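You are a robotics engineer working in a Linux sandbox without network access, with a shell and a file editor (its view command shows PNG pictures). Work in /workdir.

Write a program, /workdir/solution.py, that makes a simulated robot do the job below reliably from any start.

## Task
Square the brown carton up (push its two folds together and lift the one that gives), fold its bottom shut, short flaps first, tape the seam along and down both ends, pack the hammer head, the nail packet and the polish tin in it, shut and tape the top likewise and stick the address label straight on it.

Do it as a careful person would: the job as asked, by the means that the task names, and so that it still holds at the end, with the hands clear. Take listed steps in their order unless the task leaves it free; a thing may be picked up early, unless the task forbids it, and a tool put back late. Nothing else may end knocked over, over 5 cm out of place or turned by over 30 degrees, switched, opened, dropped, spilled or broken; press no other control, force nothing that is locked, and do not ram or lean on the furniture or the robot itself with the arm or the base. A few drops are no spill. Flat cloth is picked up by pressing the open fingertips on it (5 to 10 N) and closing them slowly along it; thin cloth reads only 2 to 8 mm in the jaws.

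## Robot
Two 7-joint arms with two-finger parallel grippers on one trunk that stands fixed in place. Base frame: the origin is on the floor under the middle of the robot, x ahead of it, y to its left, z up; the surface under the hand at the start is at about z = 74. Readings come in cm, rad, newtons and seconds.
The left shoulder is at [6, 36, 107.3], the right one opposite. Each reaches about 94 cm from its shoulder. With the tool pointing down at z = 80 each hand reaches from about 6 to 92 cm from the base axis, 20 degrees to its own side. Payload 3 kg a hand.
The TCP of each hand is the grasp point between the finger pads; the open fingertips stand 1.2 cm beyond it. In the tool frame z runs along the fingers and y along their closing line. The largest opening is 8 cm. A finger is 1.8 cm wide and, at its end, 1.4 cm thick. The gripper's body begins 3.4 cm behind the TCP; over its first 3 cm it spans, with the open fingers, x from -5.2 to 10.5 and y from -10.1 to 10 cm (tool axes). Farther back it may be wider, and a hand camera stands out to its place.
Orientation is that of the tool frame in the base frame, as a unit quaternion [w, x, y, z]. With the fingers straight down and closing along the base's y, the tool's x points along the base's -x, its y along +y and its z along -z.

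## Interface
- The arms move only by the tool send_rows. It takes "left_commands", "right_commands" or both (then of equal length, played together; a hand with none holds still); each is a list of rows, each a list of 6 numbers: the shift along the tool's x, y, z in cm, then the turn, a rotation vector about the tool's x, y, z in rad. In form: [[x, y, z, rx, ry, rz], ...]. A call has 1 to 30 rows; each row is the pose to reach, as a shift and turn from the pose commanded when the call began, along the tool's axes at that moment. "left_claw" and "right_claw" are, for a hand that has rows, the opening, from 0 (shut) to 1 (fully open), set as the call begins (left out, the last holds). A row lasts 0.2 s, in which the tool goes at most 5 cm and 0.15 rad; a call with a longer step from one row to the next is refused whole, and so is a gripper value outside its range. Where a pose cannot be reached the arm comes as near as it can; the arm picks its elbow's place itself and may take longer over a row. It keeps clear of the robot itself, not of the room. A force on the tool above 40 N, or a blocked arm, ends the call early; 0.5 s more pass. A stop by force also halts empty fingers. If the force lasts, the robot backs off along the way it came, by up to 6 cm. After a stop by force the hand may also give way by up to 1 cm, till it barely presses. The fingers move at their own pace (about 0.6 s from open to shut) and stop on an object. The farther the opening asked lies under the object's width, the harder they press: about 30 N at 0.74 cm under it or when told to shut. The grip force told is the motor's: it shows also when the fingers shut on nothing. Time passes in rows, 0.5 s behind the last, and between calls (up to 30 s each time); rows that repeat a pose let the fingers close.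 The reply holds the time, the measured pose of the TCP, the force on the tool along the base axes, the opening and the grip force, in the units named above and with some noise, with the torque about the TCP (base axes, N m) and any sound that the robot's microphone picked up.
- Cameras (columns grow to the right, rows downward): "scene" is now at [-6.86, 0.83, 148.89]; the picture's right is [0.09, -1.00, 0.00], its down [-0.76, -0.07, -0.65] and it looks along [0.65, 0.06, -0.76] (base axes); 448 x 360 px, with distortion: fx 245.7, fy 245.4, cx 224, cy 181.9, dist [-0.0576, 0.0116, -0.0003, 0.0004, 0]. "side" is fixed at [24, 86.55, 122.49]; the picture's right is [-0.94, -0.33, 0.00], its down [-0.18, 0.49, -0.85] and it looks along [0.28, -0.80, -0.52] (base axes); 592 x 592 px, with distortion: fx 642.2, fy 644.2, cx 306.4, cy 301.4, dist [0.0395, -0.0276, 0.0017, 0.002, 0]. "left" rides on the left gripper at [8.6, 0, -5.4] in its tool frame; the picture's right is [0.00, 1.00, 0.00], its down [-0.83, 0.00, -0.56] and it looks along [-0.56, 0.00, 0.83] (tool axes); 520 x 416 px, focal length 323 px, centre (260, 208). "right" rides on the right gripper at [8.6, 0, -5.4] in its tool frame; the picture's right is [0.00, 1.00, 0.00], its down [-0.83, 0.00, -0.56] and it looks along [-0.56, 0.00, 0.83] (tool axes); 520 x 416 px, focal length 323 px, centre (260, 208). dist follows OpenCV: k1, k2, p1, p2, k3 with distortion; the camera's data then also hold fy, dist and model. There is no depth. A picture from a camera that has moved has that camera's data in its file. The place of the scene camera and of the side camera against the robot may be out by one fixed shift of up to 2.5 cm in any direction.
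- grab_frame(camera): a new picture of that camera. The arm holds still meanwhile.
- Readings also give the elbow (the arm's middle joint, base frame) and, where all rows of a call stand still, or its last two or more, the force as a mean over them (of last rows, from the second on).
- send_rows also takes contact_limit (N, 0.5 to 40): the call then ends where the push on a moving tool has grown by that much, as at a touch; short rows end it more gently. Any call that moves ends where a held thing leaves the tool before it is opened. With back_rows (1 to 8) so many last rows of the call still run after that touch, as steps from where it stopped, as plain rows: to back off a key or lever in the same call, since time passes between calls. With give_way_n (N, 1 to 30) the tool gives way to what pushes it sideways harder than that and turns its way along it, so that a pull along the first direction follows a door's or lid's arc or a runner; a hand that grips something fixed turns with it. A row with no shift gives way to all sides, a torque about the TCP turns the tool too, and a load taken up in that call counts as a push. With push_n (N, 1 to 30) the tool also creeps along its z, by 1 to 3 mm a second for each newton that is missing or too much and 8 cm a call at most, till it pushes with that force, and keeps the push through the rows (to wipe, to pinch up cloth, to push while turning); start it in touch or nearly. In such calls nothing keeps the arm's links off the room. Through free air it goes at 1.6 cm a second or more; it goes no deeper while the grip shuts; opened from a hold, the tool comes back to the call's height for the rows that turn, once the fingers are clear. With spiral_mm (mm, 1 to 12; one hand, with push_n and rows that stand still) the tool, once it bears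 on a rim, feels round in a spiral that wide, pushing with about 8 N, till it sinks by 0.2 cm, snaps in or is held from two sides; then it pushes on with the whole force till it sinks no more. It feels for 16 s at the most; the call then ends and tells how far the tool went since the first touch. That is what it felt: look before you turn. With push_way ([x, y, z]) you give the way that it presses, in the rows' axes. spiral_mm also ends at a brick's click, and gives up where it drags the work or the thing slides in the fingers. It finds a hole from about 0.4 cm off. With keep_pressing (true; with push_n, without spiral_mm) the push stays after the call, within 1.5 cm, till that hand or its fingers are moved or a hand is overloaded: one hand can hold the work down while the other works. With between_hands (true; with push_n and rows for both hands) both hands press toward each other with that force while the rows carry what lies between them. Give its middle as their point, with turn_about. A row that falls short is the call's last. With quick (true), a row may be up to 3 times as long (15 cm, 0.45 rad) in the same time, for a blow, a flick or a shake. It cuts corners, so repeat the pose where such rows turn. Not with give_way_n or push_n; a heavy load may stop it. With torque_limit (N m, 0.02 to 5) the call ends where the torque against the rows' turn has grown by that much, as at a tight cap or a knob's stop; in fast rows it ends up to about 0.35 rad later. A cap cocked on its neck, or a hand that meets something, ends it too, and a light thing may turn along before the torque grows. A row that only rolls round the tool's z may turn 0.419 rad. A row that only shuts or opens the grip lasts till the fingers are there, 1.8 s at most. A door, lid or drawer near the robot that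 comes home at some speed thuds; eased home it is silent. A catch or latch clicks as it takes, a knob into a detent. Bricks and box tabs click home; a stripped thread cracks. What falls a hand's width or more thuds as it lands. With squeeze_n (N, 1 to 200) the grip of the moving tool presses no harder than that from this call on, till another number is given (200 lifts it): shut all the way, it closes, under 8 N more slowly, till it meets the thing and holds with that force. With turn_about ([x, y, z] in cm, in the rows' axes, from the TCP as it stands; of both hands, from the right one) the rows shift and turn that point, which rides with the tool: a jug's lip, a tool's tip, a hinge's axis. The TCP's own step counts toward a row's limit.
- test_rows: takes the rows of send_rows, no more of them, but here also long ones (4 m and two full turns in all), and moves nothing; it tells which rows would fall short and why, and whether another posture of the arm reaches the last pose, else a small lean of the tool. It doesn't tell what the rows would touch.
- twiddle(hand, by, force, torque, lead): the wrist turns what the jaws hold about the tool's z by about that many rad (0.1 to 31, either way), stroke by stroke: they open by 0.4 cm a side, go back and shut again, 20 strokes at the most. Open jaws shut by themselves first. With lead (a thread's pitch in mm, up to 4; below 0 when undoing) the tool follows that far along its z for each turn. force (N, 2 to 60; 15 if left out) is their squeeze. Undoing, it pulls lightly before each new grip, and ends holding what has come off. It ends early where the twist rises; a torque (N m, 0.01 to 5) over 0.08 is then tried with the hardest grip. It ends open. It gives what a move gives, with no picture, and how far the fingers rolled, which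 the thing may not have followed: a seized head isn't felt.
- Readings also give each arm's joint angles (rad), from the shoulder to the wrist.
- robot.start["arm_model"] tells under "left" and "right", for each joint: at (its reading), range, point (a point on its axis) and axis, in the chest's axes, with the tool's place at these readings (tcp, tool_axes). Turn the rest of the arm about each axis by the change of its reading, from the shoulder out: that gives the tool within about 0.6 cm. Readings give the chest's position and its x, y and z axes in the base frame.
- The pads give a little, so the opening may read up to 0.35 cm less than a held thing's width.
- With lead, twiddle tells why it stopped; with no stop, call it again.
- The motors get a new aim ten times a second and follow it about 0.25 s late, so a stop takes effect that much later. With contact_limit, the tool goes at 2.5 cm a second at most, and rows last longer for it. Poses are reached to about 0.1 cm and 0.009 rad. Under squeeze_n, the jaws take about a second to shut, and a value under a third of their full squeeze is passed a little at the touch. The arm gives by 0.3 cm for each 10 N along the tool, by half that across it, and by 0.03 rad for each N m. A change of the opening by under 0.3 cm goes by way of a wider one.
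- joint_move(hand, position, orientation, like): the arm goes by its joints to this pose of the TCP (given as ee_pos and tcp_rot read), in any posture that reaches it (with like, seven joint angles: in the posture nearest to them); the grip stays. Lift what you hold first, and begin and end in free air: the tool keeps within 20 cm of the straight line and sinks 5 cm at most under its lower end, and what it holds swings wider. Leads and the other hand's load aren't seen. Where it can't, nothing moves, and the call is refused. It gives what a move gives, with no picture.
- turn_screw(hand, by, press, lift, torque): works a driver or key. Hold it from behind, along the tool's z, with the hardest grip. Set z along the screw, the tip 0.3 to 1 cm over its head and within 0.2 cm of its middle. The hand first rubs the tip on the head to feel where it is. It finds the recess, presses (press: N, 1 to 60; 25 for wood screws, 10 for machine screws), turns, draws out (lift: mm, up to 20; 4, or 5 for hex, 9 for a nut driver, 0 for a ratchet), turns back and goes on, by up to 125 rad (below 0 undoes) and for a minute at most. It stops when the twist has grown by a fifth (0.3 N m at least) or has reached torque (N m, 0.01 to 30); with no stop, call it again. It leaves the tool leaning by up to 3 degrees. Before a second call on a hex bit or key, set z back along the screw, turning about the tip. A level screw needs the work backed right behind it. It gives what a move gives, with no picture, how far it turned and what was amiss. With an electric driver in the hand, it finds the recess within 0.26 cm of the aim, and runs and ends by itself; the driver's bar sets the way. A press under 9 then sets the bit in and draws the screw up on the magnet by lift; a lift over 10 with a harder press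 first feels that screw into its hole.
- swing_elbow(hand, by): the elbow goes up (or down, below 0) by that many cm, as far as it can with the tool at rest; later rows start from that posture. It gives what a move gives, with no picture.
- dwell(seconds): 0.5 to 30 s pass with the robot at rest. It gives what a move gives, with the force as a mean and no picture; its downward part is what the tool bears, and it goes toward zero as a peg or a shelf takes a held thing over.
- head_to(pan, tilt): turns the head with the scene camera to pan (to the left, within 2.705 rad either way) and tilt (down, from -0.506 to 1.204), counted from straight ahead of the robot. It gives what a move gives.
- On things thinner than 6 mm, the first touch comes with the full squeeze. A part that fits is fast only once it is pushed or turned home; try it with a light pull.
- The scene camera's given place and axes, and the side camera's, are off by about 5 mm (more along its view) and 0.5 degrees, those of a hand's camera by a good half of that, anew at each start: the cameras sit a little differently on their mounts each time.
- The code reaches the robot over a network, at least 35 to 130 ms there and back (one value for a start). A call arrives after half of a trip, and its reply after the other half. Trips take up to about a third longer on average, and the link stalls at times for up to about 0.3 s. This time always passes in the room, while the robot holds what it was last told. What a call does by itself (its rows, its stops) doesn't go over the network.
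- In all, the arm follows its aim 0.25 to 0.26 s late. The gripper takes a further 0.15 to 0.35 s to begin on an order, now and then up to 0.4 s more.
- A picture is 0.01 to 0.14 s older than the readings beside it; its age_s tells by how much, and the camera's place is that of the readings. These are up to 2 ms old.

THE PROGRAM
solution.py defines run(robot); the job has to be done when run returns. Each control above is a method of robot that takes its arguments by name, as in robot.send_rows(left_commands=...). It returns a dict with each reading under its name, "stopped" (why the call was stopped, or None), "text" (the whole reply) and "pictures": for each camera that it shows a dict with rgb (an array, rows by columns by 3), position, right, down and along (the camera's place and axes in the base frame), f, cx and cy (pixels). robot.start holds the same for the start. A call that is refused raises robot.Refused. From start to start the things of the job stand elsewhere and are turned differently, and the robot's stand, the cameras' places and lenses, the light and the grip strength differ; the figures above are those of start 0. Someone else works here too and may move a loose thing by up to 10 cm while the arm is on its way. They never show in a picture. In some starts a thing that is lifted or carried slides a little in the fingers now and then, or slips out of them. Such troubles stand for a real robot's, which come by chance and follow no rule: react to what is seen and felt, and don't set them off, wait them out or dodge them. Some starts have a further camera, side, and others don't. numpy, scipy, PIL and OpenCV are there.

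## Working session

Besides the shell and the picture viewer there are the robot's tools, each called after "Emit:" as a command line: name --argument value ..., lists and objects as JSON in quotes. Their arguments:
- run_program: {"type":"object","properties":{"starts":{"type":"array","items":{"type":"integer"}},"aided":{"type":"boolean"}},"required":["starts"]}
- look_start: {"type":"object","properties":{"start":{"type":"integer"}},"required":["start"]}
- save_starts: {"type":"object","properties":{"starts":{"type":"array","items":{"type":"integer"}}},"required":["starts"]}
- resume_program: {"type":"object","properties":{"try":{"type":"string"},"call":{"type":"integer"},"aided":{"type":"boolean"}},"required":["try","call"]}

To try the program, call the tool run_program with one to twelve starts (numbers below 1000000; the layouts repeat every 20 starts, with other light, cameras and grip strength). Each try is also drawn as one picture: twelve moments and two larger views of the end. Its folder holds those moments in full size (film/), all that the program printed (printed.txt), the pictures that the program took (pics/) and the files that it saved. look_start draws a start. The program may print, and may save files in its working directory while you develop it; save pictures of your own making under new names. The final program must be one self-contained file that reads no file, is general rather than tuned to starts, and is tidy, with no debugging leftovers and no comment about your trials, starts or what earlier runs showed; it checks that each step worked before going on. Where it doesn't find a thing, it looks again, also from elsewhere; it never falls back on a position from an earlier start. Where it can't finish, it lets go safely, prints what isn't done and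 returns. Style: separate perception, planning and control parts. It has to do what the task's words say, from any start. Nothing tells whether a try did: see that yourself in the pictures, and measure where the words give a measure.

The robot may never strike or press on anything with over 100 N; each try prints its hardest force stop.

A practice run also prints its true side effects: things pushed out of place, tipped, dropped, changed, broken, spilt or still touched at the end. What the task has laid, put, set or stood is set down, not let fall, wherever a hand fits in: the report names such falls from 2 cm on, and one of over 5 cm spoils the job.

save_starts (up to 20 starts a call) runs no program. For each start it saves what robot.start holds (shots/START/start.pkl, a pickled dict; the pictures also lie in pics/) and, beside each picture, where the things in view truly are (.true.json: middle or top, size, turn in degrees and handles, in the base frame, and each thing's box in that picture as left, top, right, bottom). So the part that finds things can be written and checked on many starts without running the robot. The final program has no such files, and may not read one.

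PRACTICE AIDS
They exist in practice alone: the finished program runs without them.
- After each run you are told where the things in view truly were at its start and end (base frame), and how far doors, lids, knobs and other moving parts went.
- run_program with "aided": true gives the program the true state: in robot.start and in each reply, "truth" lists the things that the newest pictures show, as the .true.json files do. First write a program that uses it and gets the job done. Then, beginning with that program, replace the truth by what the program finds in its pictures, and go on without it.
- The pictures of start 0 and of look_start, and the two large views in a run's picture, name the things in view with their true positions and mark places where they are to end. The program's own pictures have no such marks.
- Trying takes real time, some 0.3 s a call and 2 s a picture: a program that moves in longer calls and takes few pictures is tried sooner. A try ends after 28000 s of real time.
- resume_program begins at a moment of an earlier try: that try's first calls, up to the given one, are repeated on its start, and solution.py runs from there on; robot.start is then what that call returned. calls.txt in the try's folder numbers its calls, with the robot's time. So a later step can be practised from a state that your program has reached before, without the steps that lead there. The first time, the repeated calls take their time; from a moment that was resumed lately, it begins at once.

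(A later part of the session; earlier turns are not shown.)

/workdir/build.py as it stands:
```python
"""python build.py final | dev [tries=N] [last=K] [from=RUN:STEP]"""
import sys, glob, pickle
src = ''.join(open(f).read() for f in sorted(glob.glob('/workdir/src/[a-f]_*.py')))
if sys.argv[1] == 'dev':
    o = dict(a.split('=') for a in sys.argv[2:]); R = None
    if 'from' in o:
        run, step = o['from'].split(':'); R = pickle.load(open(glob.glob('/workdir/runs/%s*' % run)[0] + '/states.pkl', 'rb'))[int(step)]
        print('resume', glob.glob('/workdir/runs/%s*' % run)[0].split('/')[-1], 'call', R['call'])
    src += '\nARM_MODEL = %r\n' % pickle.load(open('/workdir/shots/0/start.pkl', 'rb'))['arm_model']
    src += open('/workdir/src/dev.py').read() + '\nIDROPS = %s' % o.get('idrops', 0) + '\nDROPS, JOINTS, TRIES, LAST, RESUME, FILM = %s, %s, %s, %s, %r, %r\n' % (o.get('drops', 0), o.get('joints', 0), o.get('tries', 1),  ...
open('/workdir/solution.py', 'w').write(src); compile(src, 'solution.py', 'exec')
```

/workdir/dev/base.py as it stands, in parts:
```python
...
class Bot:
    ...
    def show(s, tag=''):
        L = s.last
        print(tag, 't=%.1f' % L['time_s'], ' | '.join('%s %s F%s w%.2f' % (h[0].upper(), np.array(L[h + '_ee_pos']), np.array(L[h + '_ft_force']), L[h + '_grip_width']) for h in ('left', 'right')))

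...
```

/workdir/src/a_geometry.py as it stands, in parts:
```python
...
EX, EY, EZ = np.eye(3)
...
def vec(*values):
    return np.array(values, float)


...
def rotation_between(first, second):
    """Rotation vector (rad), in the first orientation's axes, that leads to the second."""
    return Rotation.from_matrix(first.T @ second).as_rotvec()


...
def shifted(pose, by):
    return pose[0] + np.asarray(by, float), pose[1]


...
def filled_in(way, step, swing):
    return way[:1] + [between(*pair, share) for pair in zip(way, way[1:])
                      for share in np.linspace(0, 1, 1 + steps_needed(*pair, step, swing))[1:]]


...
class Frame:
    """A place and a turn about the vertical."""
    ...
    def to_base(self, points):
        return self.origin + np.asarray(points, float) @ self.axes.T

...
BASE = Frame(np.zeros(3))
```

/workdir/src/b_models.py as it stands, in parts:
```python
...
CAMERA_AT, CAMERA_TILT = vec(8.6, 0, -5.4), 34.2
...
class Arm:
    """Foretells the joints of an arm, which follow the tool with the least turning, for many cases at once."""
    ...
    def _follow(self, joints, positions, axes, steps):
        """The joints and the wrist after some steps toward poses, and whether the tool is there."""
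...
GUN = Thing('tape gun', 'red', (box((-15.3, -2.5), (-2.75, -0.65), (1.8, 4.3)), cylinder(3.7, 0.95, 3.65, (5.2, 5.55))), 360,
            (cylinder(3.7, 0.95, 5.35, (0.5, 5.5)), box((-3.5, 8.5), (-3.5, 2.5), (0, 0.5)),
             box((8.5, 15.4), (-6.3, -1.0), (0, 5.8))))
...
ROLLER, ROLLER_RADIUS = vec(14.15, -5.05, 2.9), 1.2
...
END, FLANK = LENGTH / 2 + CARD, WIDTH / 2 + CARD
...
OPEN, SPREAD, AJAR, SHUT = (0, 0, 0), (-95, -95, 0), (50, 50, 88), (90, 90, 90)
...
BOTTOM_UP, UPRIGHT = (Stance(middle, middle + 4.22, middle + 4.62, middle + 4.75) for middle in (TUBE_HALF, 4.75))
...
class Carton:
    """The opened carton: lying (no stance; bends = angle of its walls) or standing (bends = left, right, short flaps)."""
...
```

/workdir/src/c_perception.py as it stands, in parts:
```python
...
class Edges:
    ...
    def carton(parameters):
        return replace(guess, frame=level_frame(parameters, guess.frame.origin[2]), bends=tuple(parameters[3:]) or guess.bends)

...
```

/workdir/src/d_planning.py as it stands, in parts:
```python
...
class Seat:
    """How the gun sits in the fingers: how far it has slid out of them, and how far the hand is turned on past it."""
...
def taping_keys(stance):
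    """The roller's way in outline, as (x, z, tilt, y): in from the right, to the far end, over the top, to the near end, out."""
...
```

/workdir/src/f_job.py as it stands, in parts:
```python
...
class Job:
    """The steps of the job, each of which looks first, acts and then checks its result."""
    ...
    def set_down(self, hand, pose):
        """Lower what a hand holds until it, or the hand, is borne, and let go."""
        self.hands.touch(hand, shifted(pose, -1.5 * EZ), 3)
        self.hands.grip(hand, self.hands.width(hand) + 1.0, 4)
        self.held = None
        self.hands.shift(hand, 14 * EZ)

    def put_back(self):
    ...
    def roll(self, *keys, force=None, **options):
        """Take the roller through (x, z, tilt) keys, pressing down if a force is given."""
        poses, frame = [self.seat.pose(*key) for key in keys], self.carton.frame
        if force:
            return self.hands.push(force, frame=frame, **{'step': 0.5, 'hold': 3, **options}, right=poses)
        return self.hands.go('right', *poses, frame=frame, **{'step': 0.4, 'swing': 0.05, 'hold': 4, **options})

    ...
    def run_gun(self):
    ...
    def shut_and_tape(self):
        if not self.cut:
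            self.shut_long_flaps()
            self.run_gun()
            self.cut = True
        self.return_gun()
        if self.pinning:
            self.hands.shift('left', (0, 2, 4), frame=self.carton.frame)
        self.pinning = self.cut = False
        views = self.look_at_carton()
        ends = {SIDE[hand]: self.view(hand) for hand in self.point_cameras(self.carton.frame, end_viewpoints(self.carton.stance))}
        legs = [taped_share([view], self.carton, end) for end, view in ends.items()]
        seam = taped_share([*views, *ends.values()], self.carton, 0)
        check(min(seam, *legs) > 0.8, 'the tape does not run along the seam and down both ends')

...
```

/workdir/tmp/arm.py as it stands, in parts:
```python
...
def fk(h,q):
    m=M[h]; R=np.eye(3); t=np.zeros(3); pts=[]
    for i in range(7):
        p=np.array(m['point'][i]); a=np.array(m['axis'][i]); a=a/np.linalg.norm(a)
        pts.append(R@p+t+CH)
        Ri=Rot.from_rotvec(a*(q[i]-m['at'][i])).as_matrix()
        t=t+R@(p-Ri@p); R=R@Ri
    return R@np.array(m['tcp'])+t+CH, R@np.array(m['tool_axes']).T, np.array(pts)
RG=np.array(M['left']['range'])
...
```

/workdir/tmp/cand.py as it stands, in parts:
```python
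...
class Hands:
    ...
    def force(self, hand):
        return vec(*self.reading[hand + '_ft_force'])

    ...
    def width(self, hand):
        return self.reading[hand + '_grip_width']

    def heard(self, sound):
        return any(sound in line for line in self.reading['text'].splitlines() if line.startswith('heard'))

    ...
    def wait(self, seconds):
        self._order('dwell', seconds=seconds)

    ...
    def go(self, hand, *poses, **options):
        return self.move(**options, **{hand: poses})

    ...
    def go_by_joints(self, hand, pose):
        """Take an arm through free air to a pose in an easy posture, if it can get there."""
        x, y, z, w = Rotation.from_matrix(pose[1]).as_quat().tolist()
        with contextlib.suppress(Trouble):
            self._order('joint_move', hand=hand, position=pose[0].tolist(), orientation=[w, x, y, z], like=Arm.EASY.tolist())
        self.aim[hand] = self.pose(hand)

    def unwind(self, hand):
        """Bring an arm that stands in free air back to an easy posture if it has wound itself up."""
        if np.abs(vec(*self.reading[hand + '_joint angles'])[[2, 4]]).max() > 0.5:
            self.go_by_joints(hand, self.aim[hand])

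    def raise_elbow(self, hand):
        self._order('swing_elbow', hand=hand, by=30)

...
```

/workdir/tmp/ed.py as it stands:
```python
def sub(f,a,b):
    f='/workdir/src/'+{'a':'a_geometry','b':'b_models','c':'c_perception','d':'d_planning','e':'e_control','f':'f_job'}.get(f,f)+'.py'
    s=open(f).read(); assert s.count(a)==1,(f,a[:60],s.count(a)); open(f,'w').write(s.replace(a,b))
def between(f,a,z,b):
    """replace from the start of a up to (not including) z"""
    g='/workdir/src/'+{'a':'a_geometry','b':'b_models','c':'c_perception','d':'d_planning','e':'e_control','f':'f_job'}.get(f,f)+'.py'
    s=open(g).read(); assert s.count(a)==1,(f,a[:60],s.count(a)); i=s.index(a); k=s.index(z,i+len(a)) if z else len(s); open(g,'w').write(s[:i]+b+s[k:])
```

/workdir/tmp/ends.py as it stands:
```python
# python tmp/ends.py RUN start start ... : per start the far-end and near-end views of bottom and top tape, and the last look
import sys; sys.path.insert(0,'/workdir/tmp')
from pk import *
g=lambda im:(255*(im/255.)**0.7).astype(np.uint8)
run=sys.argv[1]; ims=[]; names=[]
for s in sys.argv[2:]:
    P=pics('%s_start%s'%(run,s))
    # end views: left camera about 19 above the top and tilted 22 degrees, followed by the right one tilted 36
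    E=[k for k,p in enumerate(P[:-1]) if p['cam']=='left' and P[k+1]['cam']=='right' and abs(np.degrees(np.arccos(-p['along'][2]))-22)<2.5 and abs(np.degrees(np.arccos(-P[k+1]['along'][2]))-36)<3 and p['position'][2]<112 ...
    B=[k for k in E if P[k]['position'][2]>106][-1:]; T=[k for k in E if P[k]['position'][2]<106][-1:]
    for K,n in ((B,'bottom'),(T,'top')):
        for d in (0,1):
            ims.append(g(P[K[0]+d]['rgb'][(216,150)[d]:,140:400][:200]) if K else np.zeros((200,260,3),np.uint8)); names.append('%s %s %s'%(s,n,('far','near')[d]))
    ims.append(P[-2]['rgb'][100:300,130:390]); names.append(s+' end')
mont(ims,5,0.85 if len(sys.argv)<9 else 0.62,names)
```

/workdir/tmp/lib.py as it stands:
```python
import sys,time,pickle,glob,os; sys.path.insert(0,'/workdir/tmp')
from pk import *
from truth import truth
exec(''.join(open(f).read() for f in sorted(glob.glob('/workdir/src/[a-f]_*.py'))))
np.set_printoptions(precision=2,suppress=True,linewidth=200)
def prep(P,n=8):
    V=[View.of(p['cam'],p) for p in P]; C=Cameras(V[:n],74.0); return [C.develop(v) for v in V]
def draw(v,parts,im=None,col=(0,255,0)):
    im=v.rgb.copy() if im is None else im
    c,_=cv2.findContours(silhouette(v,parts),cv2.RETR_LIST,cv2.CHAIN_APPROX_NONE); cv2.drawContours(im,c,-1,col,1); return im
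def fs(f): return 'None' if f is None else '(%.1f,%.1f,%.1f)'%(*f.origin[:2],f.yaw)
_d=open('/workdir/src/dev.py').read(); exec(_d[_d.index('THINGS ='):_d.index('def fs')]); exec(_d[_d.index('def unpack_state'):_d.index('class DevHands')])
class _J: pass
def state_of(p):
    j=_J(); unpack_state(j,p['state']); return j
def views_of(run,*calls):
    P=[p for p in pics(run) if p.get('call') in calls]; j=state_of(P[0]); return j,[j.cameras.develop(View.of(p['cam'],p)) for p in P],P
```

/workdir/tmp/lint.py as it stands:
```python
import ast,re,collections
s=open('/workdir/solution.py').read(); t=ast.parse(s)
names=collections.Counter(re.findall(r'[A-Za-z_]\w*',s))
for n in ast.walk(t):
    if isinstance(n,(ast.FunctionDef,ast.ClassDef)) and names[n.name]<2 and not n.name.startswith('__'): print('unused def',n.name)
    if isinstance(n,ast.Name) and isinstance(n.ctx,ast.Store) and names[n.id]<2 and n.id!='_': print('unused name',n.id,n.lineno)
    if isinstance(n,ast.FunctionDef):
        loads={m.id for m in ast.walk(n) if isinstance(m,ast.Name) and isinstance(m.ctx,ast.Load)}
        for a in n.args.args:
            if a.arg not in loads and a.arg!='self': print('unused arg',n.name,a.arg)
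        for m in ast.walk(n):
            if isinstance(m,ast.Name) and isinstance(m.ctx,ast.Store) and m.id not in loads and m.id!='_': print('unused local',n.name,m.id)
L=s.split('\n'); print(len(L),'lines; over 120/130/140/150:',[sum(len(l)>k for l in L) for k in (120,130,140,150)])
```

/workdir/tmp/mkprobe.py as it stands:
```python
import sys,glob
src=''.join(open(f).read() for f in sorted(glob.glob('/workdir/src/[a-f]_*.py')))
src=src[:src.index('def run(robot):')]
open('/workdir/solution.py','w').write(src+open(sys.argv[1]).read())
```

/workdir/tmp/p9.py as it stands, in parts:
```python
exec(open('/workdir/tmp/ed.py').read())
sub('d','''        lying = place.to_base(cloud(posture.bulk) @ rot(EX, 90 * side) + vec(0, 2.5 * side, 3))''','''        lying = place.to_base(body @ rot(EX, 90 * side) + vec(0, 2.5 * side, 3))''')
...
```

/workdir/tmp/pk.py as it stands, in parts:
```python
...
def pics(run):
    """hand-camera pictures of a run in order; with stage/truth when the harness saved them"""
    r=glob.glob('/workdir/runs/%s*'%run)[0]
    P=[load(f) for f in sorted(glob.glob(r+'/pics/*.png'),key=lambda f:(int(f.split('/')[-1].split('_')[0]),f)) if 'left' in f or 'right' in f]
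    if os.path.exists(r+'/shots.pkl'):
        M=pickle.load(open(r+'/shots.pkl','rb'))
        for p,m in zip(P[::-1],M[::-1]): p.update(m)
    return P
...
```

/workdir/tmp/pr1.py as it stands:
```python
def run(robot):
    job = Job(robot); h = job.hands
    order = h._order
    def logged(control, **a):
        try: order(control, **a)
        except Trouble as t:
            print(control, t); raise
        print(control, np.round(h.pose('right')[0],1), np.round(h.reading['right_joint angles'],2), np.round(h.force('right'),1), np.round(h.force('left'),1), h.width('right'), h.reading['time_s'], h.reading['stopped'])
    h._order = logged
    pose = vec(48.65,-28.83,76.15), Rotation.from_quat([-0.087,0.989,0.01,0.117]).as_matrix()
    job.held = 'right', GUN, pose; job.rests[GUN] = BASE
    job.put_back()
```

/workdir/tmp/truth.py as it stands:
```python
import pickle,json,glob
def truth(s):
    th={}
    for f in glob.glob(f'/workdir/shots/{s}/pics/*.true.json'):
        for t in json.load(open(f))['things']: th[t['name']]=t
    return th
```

```bash
cd /workdir; cat > tmp/prhead.py <<'E'
def logging(h):
    order = h._order
    def logged(control, **a):
        try: order(control, **a)
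        except Trouble as t:
            print(control, t); raise
        print(control, np.round(h.pose('right')[0],1), np.round(h.reading['right_joint angles'],2), np.round(h.force('right'),0), np.round(h.force('left'),0), h.width('right'), h.reading['time_s'], h.reading['stopped'] or '')
    h._order = logged
E
cat tmp/prhead.py - > tmp/pr1.py <<'E'
def run(robot):
    job = Job(robot); h = job.hands; logging(h)
    pose = vec(48.65,-28.83,76.15), Rotation.from_quat([-0.087,0.989,0.01,0.117]).as_matrix()
    job.held = 'right', GUN, pose; job.rests[GUN] = BASE
    h.wait(0.5)
    with contextlib.suppress(Short): h.go('right', shifted(pose, 18 * EZ))
    h.raise_elbow('right')
    h.go_by_joints('right', h.aim['right'])
    if abs(h.reading['right_joint angles'][0]) > 2: h.go_by_joints('right', shifted(h.aim['right'], 12*EZ))
    if abs(h.reading['right_joint angles'][0]) > 2: h.go_by_joints('right', shifted(pose, 30*EZ))
    if abs(h.reading['right_joint angles'][0]) > 2: h.go_by_joints('right', shifted(pose, 18*EZ))
    with contextlib.suppress(Short): job.put_back()
E
python tmp/mkprobe.py tmp/pr1.py
python - <<'E'
exec(open('/workdir/tmp/lib.py').read())
P=pics('105_start366'); 
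calls=[l.split() for l in open('/workdir/runs/105_start366/calls.txt')]; g=[int(c[0]) for c in calls if c[3]=='grab_frame']
Q=dict(zip(g,P[2:]))
for c in (105,106,108,112,115,123):
    p=Q[c]; R=np.array([p['right'],p['down'],p['along']]).T@np.array([[0,1,0],[-0.83,0,-0.56],[-0.56,0,0.83]]); print(c,p['cam'],p['position']-R@CAMERA_AT,R[:,2],R[:,0])
show([Q[c] for c in (105,106,108,112,115,123)],3,0.7)
E
grep -n "^def ease" -A14 src/d_planning.py; grep -n "DRAG_TILTS =" -A1 src/d_planning.py; grep -n "^PEDESTALS" -A2 src/*.py
```

```text
105 left [ 41.18  34.24 106.96] [ 0.05 -0.13 -0.99] [-0.35  0.93 -0.14]
106 right [ 55.59   3.26 106.9 ] [-0.07  0.12 -0.99] [ 0.47 -0.87 -0.14]
108 left [60.97 36.84 91.19] [-0.03  0.11 -0.99] [ 0.97  0.26 -0.  ]
112 left [ 43.2  31.3 106.9] [ 0.05 -0.14 -0.99] [-0.35  0.93 -0.14]
115 left [61.78 37.01 91.26] [ 0.04  0.12 -0.99] [-0.97  0.26 -0.  ]
123 left [61.85 39.91 90.92] [ 0.04  0.12 -0.99] [-0.97  0.26 -0.01]
328:def ease(arm, frames, way, obstacles):
329-    """For each frame, how easy a way given in it is for an arm's joints and its wrist: 1 is ample, below 0 it is impossible."""
330-    room, wrists = arm.rehearse(frames, way)
331-    gap = np.minimum(obstacles.distances(wrists), wrists[..., 2] - TABLE_HEIGHT).min(axis=0) - Arm.WRIST_RADIUS
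332-    return np.minimum(room / 0.25, gap / AMPLE_ROOM)
333-
334-
335-def inside_table(table, point):
336-    return cv2.pointPolygonTest(table, tuple(map(float, point[:2])), True)
337-
338-
339-class Work:
340-    """A part of the job in its own frame: the hands' ways, the space that they and their loads pass, the carton's footprint."""
341-
342-    def __init__(self, moves, loads, footprint):
293:DRAG_TILTS = ((7, 0, 0), (-7, 0, 0), (7, 16, 0), (-7, 30, 0), (25, 0, 0), (-25, 0, 0),
294-              (7, -30, 0), (40, 0, 0), (-40, 0, 0), (7, 50, 0), (-7, -50, 0))
src/b_models.py:24:PEDESTALS = [cylinder(*shoulder[:2], 14, (TABLE_HEIGHT, shoulder[2] + 15)) for shoulder in SHOULDER.values()]
src/b_models.py-25-
src/b_models.py-26-
```

Emit:
resume_program --try "105_start367" --call 219

```text
start 367: the program ran to its end; ended at 581 s after 13 calls; force stops 0; side effects: order carton back bottom is still touched; order gun is still touched; picture: runs/112_start367/film.png
truly, at the start (base frame, cm): brown carton middle [44.4, 1.1, 74.2], turned -115.0 degrees; hammer head middle [45.6, 39.6, 75.5], turned 4.0 degrees; brown carton inside top [40.8, 2.8, 81.3], turned -115.0 degrees; nail packet middle [41.4, 25.5, 75.4], turned -142.0 degrees; polish tin middle [39.0, -41.7, 75.6], turned 47.0 degrees; address label middle [57.1, 26.5, 81.5], turned -110.0 degrees; label feeder middle [60.6, 25.2, 77.7], turned -110.0 degrees; brown carton back top flap middle [45.8, -15.0, 75.1], turned to 0.0 degrees (shut 90.0, open 0.0); red tape gun middle [52.4, -26.6, 76.9], turned 10.0 degrees; brown carton back wall middle [38.5, -11.6, 75.1], turned to 178.0 degrees (shut 90.0, open 0.0); brown carton front top flap middle [51.8, -2.3, 74.2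], turned to 0.0 degrees (shut 90.0, open 0.0); brown carton left top flap middle [52.7, 0.6, 74.8], turned to 0.0 degrees (shut 90.0, open 0.0); brown carton left bottom flap middle [38.7, 7.1, 74.8], turned to 0.0 degrees (shut 90.0, open 0.0); brown carton left wall middle [45.7, 3.8, 74.8], turned to 2.0 degrees (shut 90.0, open 0.0); brown carton front bottom flap middle [37.0, 4.6, 74.2], turned to 0.0 degrees (shut 90.0, open 0.0); brown carton back bottom flap middle [31.1, -8.1, 75.1], turned to 0.0 degrees (shut 90.0, open 0.0)
truly, at the end (base frame, cm): brown carton middle [50.4, -2.8, 85.6], turned 0.0 degrees; hammer head middle [45.6, 39.6, 75.5], turned 4.0 degrees; brown carton inside top [50.4, 4.3, 89.6], turned 0.0 degrees; nail packet middle [41.7, 31.2, 75.4], turned -142.0 degrees; polish tin middle [39.0, -41.7, 75.6], turned 47.0 degrees; address label middle [57.1, 26.5, 81.5], turned -110.0 degrees; brown carton back bottom flap middle [50.9, 7.9, 90.2], turned to 90.5 degrees (shut 90.0, open 0.0); brown carton back wall middle [50.9, 11.5, 85.6], turned to 92.4 degrees (shut 90.0, open 0.0); red tape gun middle [54.1, -5.2, 106.6], turned -16.0 degrees; brown carton right bottom flap middle [57.3, 4.5, 89.4], turned to 96.4 degrees (shut 90.0, open 0.0); brown carton left bottom flap middle [44.0, 4.2, 89.5], turned to 95.2 degrees (shut 90.0, open 0.0); brown carton front bottom flap middle [50.4, 0.7, 90.2], turned to 90.4 degrees (shut 90.0, open 0.0); brown carton right wall middle [60.9, 4.4, 85.6], turned to 87.6 degrees (shut 90.0, open 0.0); brown carton left wall middle [40.5, 4.3, 85.6], turned to 87.6 degrees (shut 90.0, open 0.0); brown carton back top flap middle [50.9, 11.4, 77.5], turned to 1.1 degrees (shut 90.0, open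 0.0); brown carton right top flap middle [60.9, 4.4, 77.9], turned to -0.0 degrees (shut 90.0, open 0.0)
truly, parts that move: brown carton back top flap turns from 90 (shut) to 0 (open) degrees: 0 at the start, 0 to 1.1 on the way, 1.1 at the end; brown carton back wall turns from 90 (shut) to 0 (open) degrees: 178 at the start, 92.4 to 178 on the way, 92.4 at the end; brown carton front top flap turns from 90 (shut) to 0 (open) degrees: 0 at the start, 0 to 0 on the way, 0 at the end; brown carton left top flap turns from 90 (shut) to 0 (open) degrees: 0 at the start, 0 to 0 on the way, 0 at the end; brown carton left bottom flap turns from 90 (shut) to 0 (open) degrees: 0 at the start, 0 to 95.2 on the way, 95.2 at the end; brown carton left wall turns from 90 (shut) to 0 (open) degrees: 2 at the start, 2 to 87.6 on the way, 87.6 at the end; brown carton front bottom flap turns from 90 (shut) to 0 (open) degrees: 0 at the start, 0 to 90.4 on the way, 90.4 at the end; brown carton back bottom flap turns from 90 (shut) to 0 (open) degrees: 0 at the start, 0 to 90.5 on the way, 90.5 at the end
dwell [ 51.7   0.6 112.1] [ 2.43 -1.52 -1.21  1.98  2.05 -0.55 -0.63] [ 0. -1. -4.] [-3.  1. 17.] 2.21 574.7 
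send_rows [ 51.3  -2.5 110.1] [ 2.37 -1.21 -1.49  1.82  2.85 -0.57 -1.47] [ 0.  1. -4.] [-2.  0. 18.] 2.21 575.8 
send_rows [ 51.1  -2.8 109.9] [ 2.36 -1.2  -1.48  1.83  2.84 -0.57 -1.47] [-0.  0. -4.] [-2. -1. 18.] 2.21 576.6 
swing_elbow [ 51.1  -2.8 109.9] [ 2.36 -1.2  -1.48  1.83  2.84 -0.57 -1.47] [ 0. -0. -4.] [-2. -0. 18.] 2.21 577.4 
joint_move a move was refused (it found no way there; nothing moved)
joint_move a move was refused (it found no way there; nothing moved)
joint_move a move was refused (it found no way there; nothing moved)
joint_move a move was refused (it found no way there; nothing moved)
send_rows [ 50.9  -3.1 109.8] [ 2.35 -1.19 -1.48  1.85  2.83 -0.57 -1.47] [-0.  1. -4.] [-2.  1. 18.] 2.21 578.4 
send_rows [ 50.8  -3.4 109.5] [ 2.35 -1.19 -1.48  1.85  2.82 -0.58 -1.48] [ 1. -0. -4.] [-2.  1. 18.] 2.21 579.2 
joint_move a move was refused (it found no way there; nothing moved)
send_rows [ 50.7  -3.7 109.4] [ 2.33 -1.18 -1.48  1.87  2.82 -0.57 -1.48] [-0. -1. -4.] [-2.  1. 18.] 2.21 580.0 
send_rows [ 50.6  -4.1 108.9] [ 2.33 -1.17 -1.5   1.87  2.84 -0.58 -1.52] [ 1.  1. -5.] [-2.  1. 16.] 2.21 580.9
```

View /workdir/tmp/m.png

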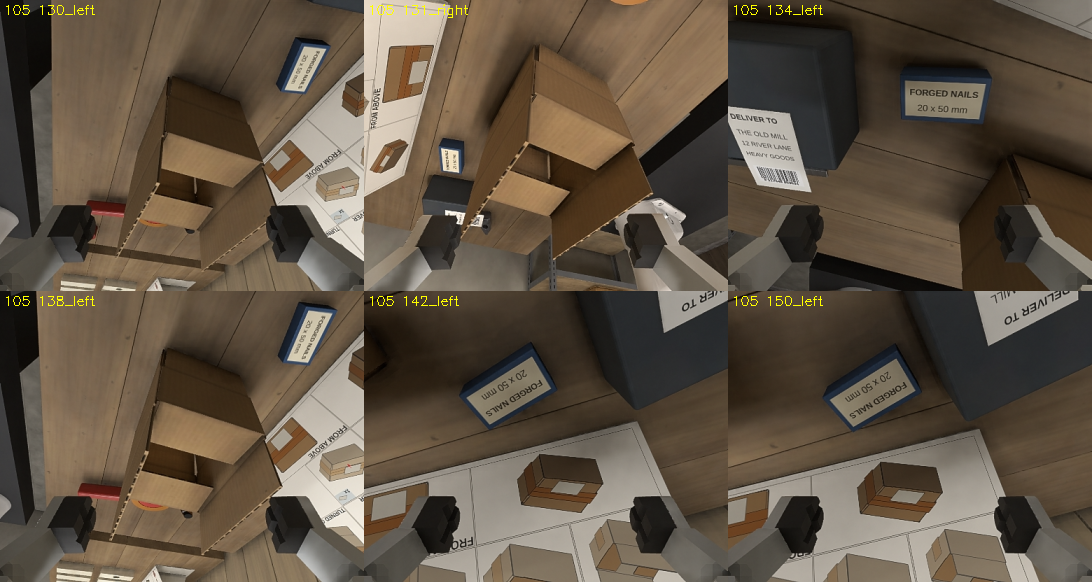

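```bash
cd /workdir; cat > tmp/w2.py <<'E'
exec(open('/workdir/tmp/lib.py').read())
from arm import fk,ik,M,RG
A=Arm(M['right'],vec(0,0,107.3))
def follow(q,way,st=3):
    q=np.array([q],float)
    for p,r in filled_in([fk('right',q[0])[:2]]+way,st,0.12):
        q,_,ok=A._follow(q,p[None],r[None],20)
    return q[0]
F=Frame(vec(50.6,4.3,74),0); top=BOTTOM_UP.top; x=END+ROLLER_RADIUS; K=lambda *k:F.pose(Seat().pose(*k))
q0=[1.874,-0.428,-0.974,2.74,2.587,0.674,-0.766]
print('plain',follow(q0,[K(*k) for k in taping_keys(BOTTOM_UP)[-3:]]))
for key in ((-x-2.5,top+3,-30),(-x,top+5,-25),(-x+3,top+5,-20)):
    q1=follow(q0,[K(*k) for k in taping_keys(BOTTOM_UP)[-3:-1]]+[K(*key)]); p,r,_=fk('right',q1); lever=r.T@(F.to_base(vec(key[0],0,key[1]))-p)
    for name,like in (('level',q1+q1[2]*vec(1,0,-1,0,0,0,0)),('easy',Arm.EASY)):
        from scipy.optimize import least_squares
        def f(q):
            P,Q,_=fk('right',q); return np.r_[P-p,30*rotation_between(Q,r),0.3*(q-like)]
        q2=least_squares(f,q1,bounds=(RG[:,0],RG[:,1])).x
        d=[fk('right',q1+(q2-q1)*t) for t in np.linspace(0,1,11)]; m=d[5]
        print(np.round(key,1),name,q1,q2,'tcp',m[0]-p,'roller',m[0]+m[1]@lever-p-r@lever,'then',follow(q2,[K(4,top+4,-20,-4)]))
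E
python tmp/w2.py; grep -n "taping_keys" src/*.py
```

```text
plain [ 2.51 -1.66 -1.12  1.97  1.9  -0.68 -0.57]
[-14.   19.4 -30. ] level [ 1.89 -0.7  -0.9   2.6   2.44  0.27 -0.44] [ 1.14 -0.47 -0.19  2.7   2.25  0.59  0.07] tcp [ 0.61 -0.37  2.68] roller [1.49 0.28 3.  ] then [ 1.01 -0.08 -0.53  2.3   1.72  0.97  0.56]
[-14.   19.4 -30. ] easy [ 1.89 -0.7  -0.9   2.6   2.44  0.27 -0.44] [ 0.61 -0.49  0.31  2.73  2.24  0.77  0.25] tcp [ 0.71 -0.8   6.22] roller [2.54 0.81 6.99] then [ 0.41 -0.07  0.06  2.3   1.74  1.01  0.57]
[-11.5  21.4 -25. ] level [ 2.03 -0.8  -1.02  2.48  2.25  0.11 -0.27] [ 1.13 -0.43 -0.25  2.61  2.05  0.6   0.31] tcp [ 0.84 -0.84  4.65] roller [2.39 0.24 5.11] then [ 1.01 -0.08 -0.53  2.3   1.72  0.97  0.56]
[-11.5  21.4 -25. ] easy [ 2.03 -0.8  -1.02  2.48  2.25  0.11 -0.27] [ 0.56 -0.44  0.26  2.64  2.07  0.8   0.43] tcp [ 0.59 -1.71  9.15] roller [ 3.56  0.36 10.23] then [ 0.39 -0.07  0.07  2.3   1.74  1.01  0.57]
[ -8.5  21.4 -20. ] level [ 2.2  -0.98 -1.15  2.38  2.03 -0.05 -0.12] [ 1.1  -0.34 -0.33  2.52  1.91  0.69  0.48] tcp [ 0.91 -1.89  8.63] roller [ 3.74 -0.13  9.36] then [ 1.   -0.08 -0.52  2.3   1.72  0.97  0.56]
[ -8.5  21.4 -20. ] easy [ 2.2  -0.98 -1.15  2.38  2.03 -0.05 -0.12] [ 0.49 -0.33  0.23  2.54  1.95  0.86  0.55] tcp [-0.13 -3.4  14.51] roller [ 4.82 -0.91 16.16] then [ 0.36 -0.07  0.1   2.3   1.74  1.01  0.57]
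src/d_planning.py:247:def taping_keys(stance):
src/d_planning.py:386:        taping = [Seat().pose(*key) for key in taping_keys(stance)]
src/dev.py:93:            G = [H.aim['right']] + [s.carton.frame.pose(Seat().pose(*k)) for k in taping_keys(s.carton.stance)[:3]]; u = np.interp(rng.uniform(), (0, 0.65, 1), (0.3, 1, 2.9)); k = int(u); s.tap.log('   DROP at', round(u, 2)); H.go('right', *G[1:k + 1], between(G[k], G[k + 1], u - k), hold=0); s.held = None; H.grip('right', 8); H.grip('right', 0); s.troubles -= 1
src/f_job.py:535:        self.roll(*taping_keys(self.carton.stance)[:4], step=4, swing=0.12)
src/f_job.py:577:        self.roll(*taping_keys(self.carton.stance)[-3:], step=3, swing=0.12, hold=1)
```

```bash
cd /workdir; python - <<'E'
exec(open('/workdir/tmp/ed.py').read())
sub('f',"""        self.roll(*taping_keys(self.carton.stance)[-3:], step=3, swing=0.12, hold=1)
""","""        self.cut, way_out = True, taping_keys(self.carton.stance)[-3:]
        self.roll(*way_out[:2], step=3, swing=0.12, hold=1)
        self.hands.unwind('right')      # close to the trunk the elbow leans out, and would wind the shoulder up from there
        self.roll(way_out[2], step=3, swing=0.12, hold=1)
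""")
sub('f',"""            self.run_gun()
            self.cut = True
""","""            self.run_gun()
""")
sub('f',"""shifted(pose, -1.5 * EZ), 3)""","""shifted(pose, -1.5 * EZ), 3, step=0.25)""")
E
cat tmp/prhead.py - > tmp/pr1.py <<'E'
def run(robot):
    job = Job(robot); h = job.hands; logging(h)
    pose = vec(48.65,-28.83,76.15), Rotation.from_quat([-0.087,0.989,0.01,0.117]).as_matrix()
    job.held = 'right', GUN, pose; job.rests[GUN] = BASE
    job.carton = Carton(Frame(vec(50.6,4.3,74),0), SHUT, BOTTOM_UP)
    print(h.heard('snap'))
    way_out = taping_keys(BOTTOM_UP)[-3:]
    job.roll(*way_out[:2], step=3, swing=0.12, hold=1)
    h.unwind('right')
    job.roll(way_out[2], step=3, swing=0.12, hold=1)
    job.put_back()
E
python tmp/mkprobe.py tmp/pr1.py
```

```text
(no output)
```

Emit:
resume_program --try "105_start367" --call 218

```text
start 367: the program ran to its end; ended at 589 s after 7 calls; force stops 0; side effects: order carton back bottom is still touched; picture: runs/113_start367/film.png
truly, at the start (base frame, cm): brown carton middle [44.4, 1.1, 74.2], turned -115.0 degrees; hammer head middle [45.6, 39.6, 75.5], turned 4.0 degrees; brown carton inside top [40.8, 2.8, 81.3], turned -115.0 degrees; nail packet middle [41.4, 25.5, 75.4], turned -142.0 degrees; polish tin middle [39.0, -41.7, 75.6], turned 47.0 degrees; address label middle [57.1, 26.5, 81.5], turned -110.0 degrees; label feeder middle [60.6, 25.2, 77.7], turned -110.0 degrees; brown carton back top flap middle [45.8, -15.0, 75.1], turned to 0.0 degrees (shut 90.0, open 0.0); red tape gun middle [52.4, -26.6, 76.9], turned 10.0 degrees; brown carton back wall middle [38.5, -11.6, 75.1], turned to 178.0 degrees (shut 90.0, open 0.0); brown carton front top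 flap middle [51.8, -2.3, 74.2], turned to 0.0 degrees (shut 90.0, open 0.0); brown carton left top flap middle [52.7, 0.6, 74.8], turned to 0.0 degrees (shut 90.0, open 0.0); brown carton left bottom flap middle [38.7, 7.1, 74.8], turned to 0.0 degrees (shut 90.0, open 0.0); brown carton left wall middle [45.7, 3.8, 74.8], turned to 2.0 degrees (shut 90.0, open 0.0); brown carton front bottom flap middle [37.0, 4.6, 74.2], turned to 0.0 degrees (shut 90.0, open 0.0); brown carton back bottom flap middle [31.1, -8.1, 75.1], turned to 0.0 degrees (shut 90.0, open 0.0)
truly, at the end (base frame, cm): brown carton middle [50.4, -2.8, 85.6], turned 0.0 degrees; hammer head middle [45.6, 39.6, 75.5], turned 4.0 degrees; brown carton inside top [50.4, 4.3, 89.6], turned 0.0 degrees; nail packet middle [41.7, 31.2, 75.4], turned -142.0 degrees; polish tin middle [39.0, -41.7, 75.6], turned 47.0 degrees; address label middle [57.1, 26.5, 81.5], turned -110.0 degrees; brown carton back bottom flap middle [50.9, 8.0, 90.2], turned to 90.5 degrees (shut 90.0, open 0.0); brown carton back wall middle [50.9, 11.5, 85.6], turned to 92.4 degrees (shut 90.0, open 0.0); brown carton right bottom flap middle [57.3, 4.5, 89.4], turned to 96.4 degrees (shut 90.0, open 0.0); brown carton left bottom flap middle [44.1, 4.2, 89.5], turned to 95.2 degrees (shut 90.0, open 0.0); brown carton front bottom flap middle [50.4, 0.7, 90.2], turned to 90.4 degrees (shut 90.0, open 0.0); brown carton right wall middle [60.9, 4.4, 85.6], turned to 87.6 degrees (shut 90.0, open 0.0); brown carton left wall middle [40.5, 4.3, 85.6], turned to 87.6 degrees (shut 90.0, open 0.0); brown carton back top flap middle [50.9, 11.4, 77.5], turned to 1.1 degrees (shut 90.0, open 0.0); red tape gun middle [52.1,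 -26.4, 76.9], turned 10.0 degrees; brown carton right top flap middle [60.9, 4.4, 77.9], turned to -0.0 degrees (shut 90.0, open 0.0)
truly, parts that move: brown carton back top flap turns from 90 (shut) to 0 (open) degrees: 0 at the start, 0 to 1.2 on the way, 1.1 at the end; brown carton back wall turns from 90 (shut) to 0 (open) degrees: 178 at the start, 92.4 to 178 on the way, 92.4 at the end; brown carton front top flap turns from 90 (shut) to 0 (open) degrees: 0 at the start, 0 to 0 on the way, 0 at the end; brown carton left top flap turns from 90 (shut) to 0 (open) degrees: 0 at the start, 0 to 0 on the way, 0 at the end; brown carton left bottom flap turns from 90 (shut) to 0 (open) degrees: 0 at the start, 0 to 95.2 on the way, 95.2 at the end; brown carton left wall turns from 90 (shut) to 0 (open) degrees: 2 at the start, 2 to 87.6 on the way, 87.6 at the end; brown carton front bottom flap turns from 90 (shut) to 0 (open) degrees: 0 at the start, 0 to 90.4 on the way, 90.4 at the end; brown carton back bottom flap turns from 90 (shut) to 0 (open) degrees: 0 at the start, 0 to 90.5 on the way, 90.5 at the end
True
send_rows [ 30.5   4.9 110.9] [ 1.9  -0.71 -0.91  2.6   2.44  0.26 -0.47] [ 0.  0. -4.] [-2. -1. 15.] 2.2 572.0 
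joint_move [ 30.4   5.  110.7] [ 0.72 -0.48  0.22  2.73  2.25  0.73  0.2 ] [ 0.  1. -5.] [-1. -0. 18.] 2.2 574.8 
send_rows [ 51.4   0.8 112.4] [ 0.51 -0.07 -0.05  2.31  1.74  1.01  0.56] [ 0.  0. -5.] [-1.  1. 16.] 2.2 577.1 
send_rows [ 48.4 -28.8  79. ] [ 0.17  0.32  0.    2.72  0.01 -0.13 -0.02] [-0.  1. -4.] [-2.  1. 16.] 2.22 582.1 
send_rows [ 48.6 -28.8  76. ] [ 0.16  0.44  0.01  2.68  0.01 -0.21 -0.02] [-0. -1. -3.] [-3. -2. 17.] 2.22 585.2 stopped in row 13 (right hand): the force on the tool changed by as much as was asked; the commanded pose now lies on the row's line, as far along as the tool got
send_rows [ 48.6 -28.8  76. ] [ 0.16  0.44  0.01  2.68  0.01 -0.21 -0.02] [-0. -1.  0.] [-1. -1. 18.] 3.18 587.0 
send_rows [ 48.5 -28.8  89.8] [ 0.17 -0.06  0.    2.77  0.    0.21 -0.01] [-0.  0. -0.] [-2.  0. 17.] 3.18 588.7
```

```bash
cd /workdir; python build.py final; python tmp/lint.py; cp solution.py bak/solution_114.py; rm -rf bak/src_114; cp -r src bak/src_114; python tmp/ends.py 105 366 368 369 370 372 373 374 375 376 377 378
```

```text
2333 lines; over 120/130/140/150: [96, 0, 0, 0]
```

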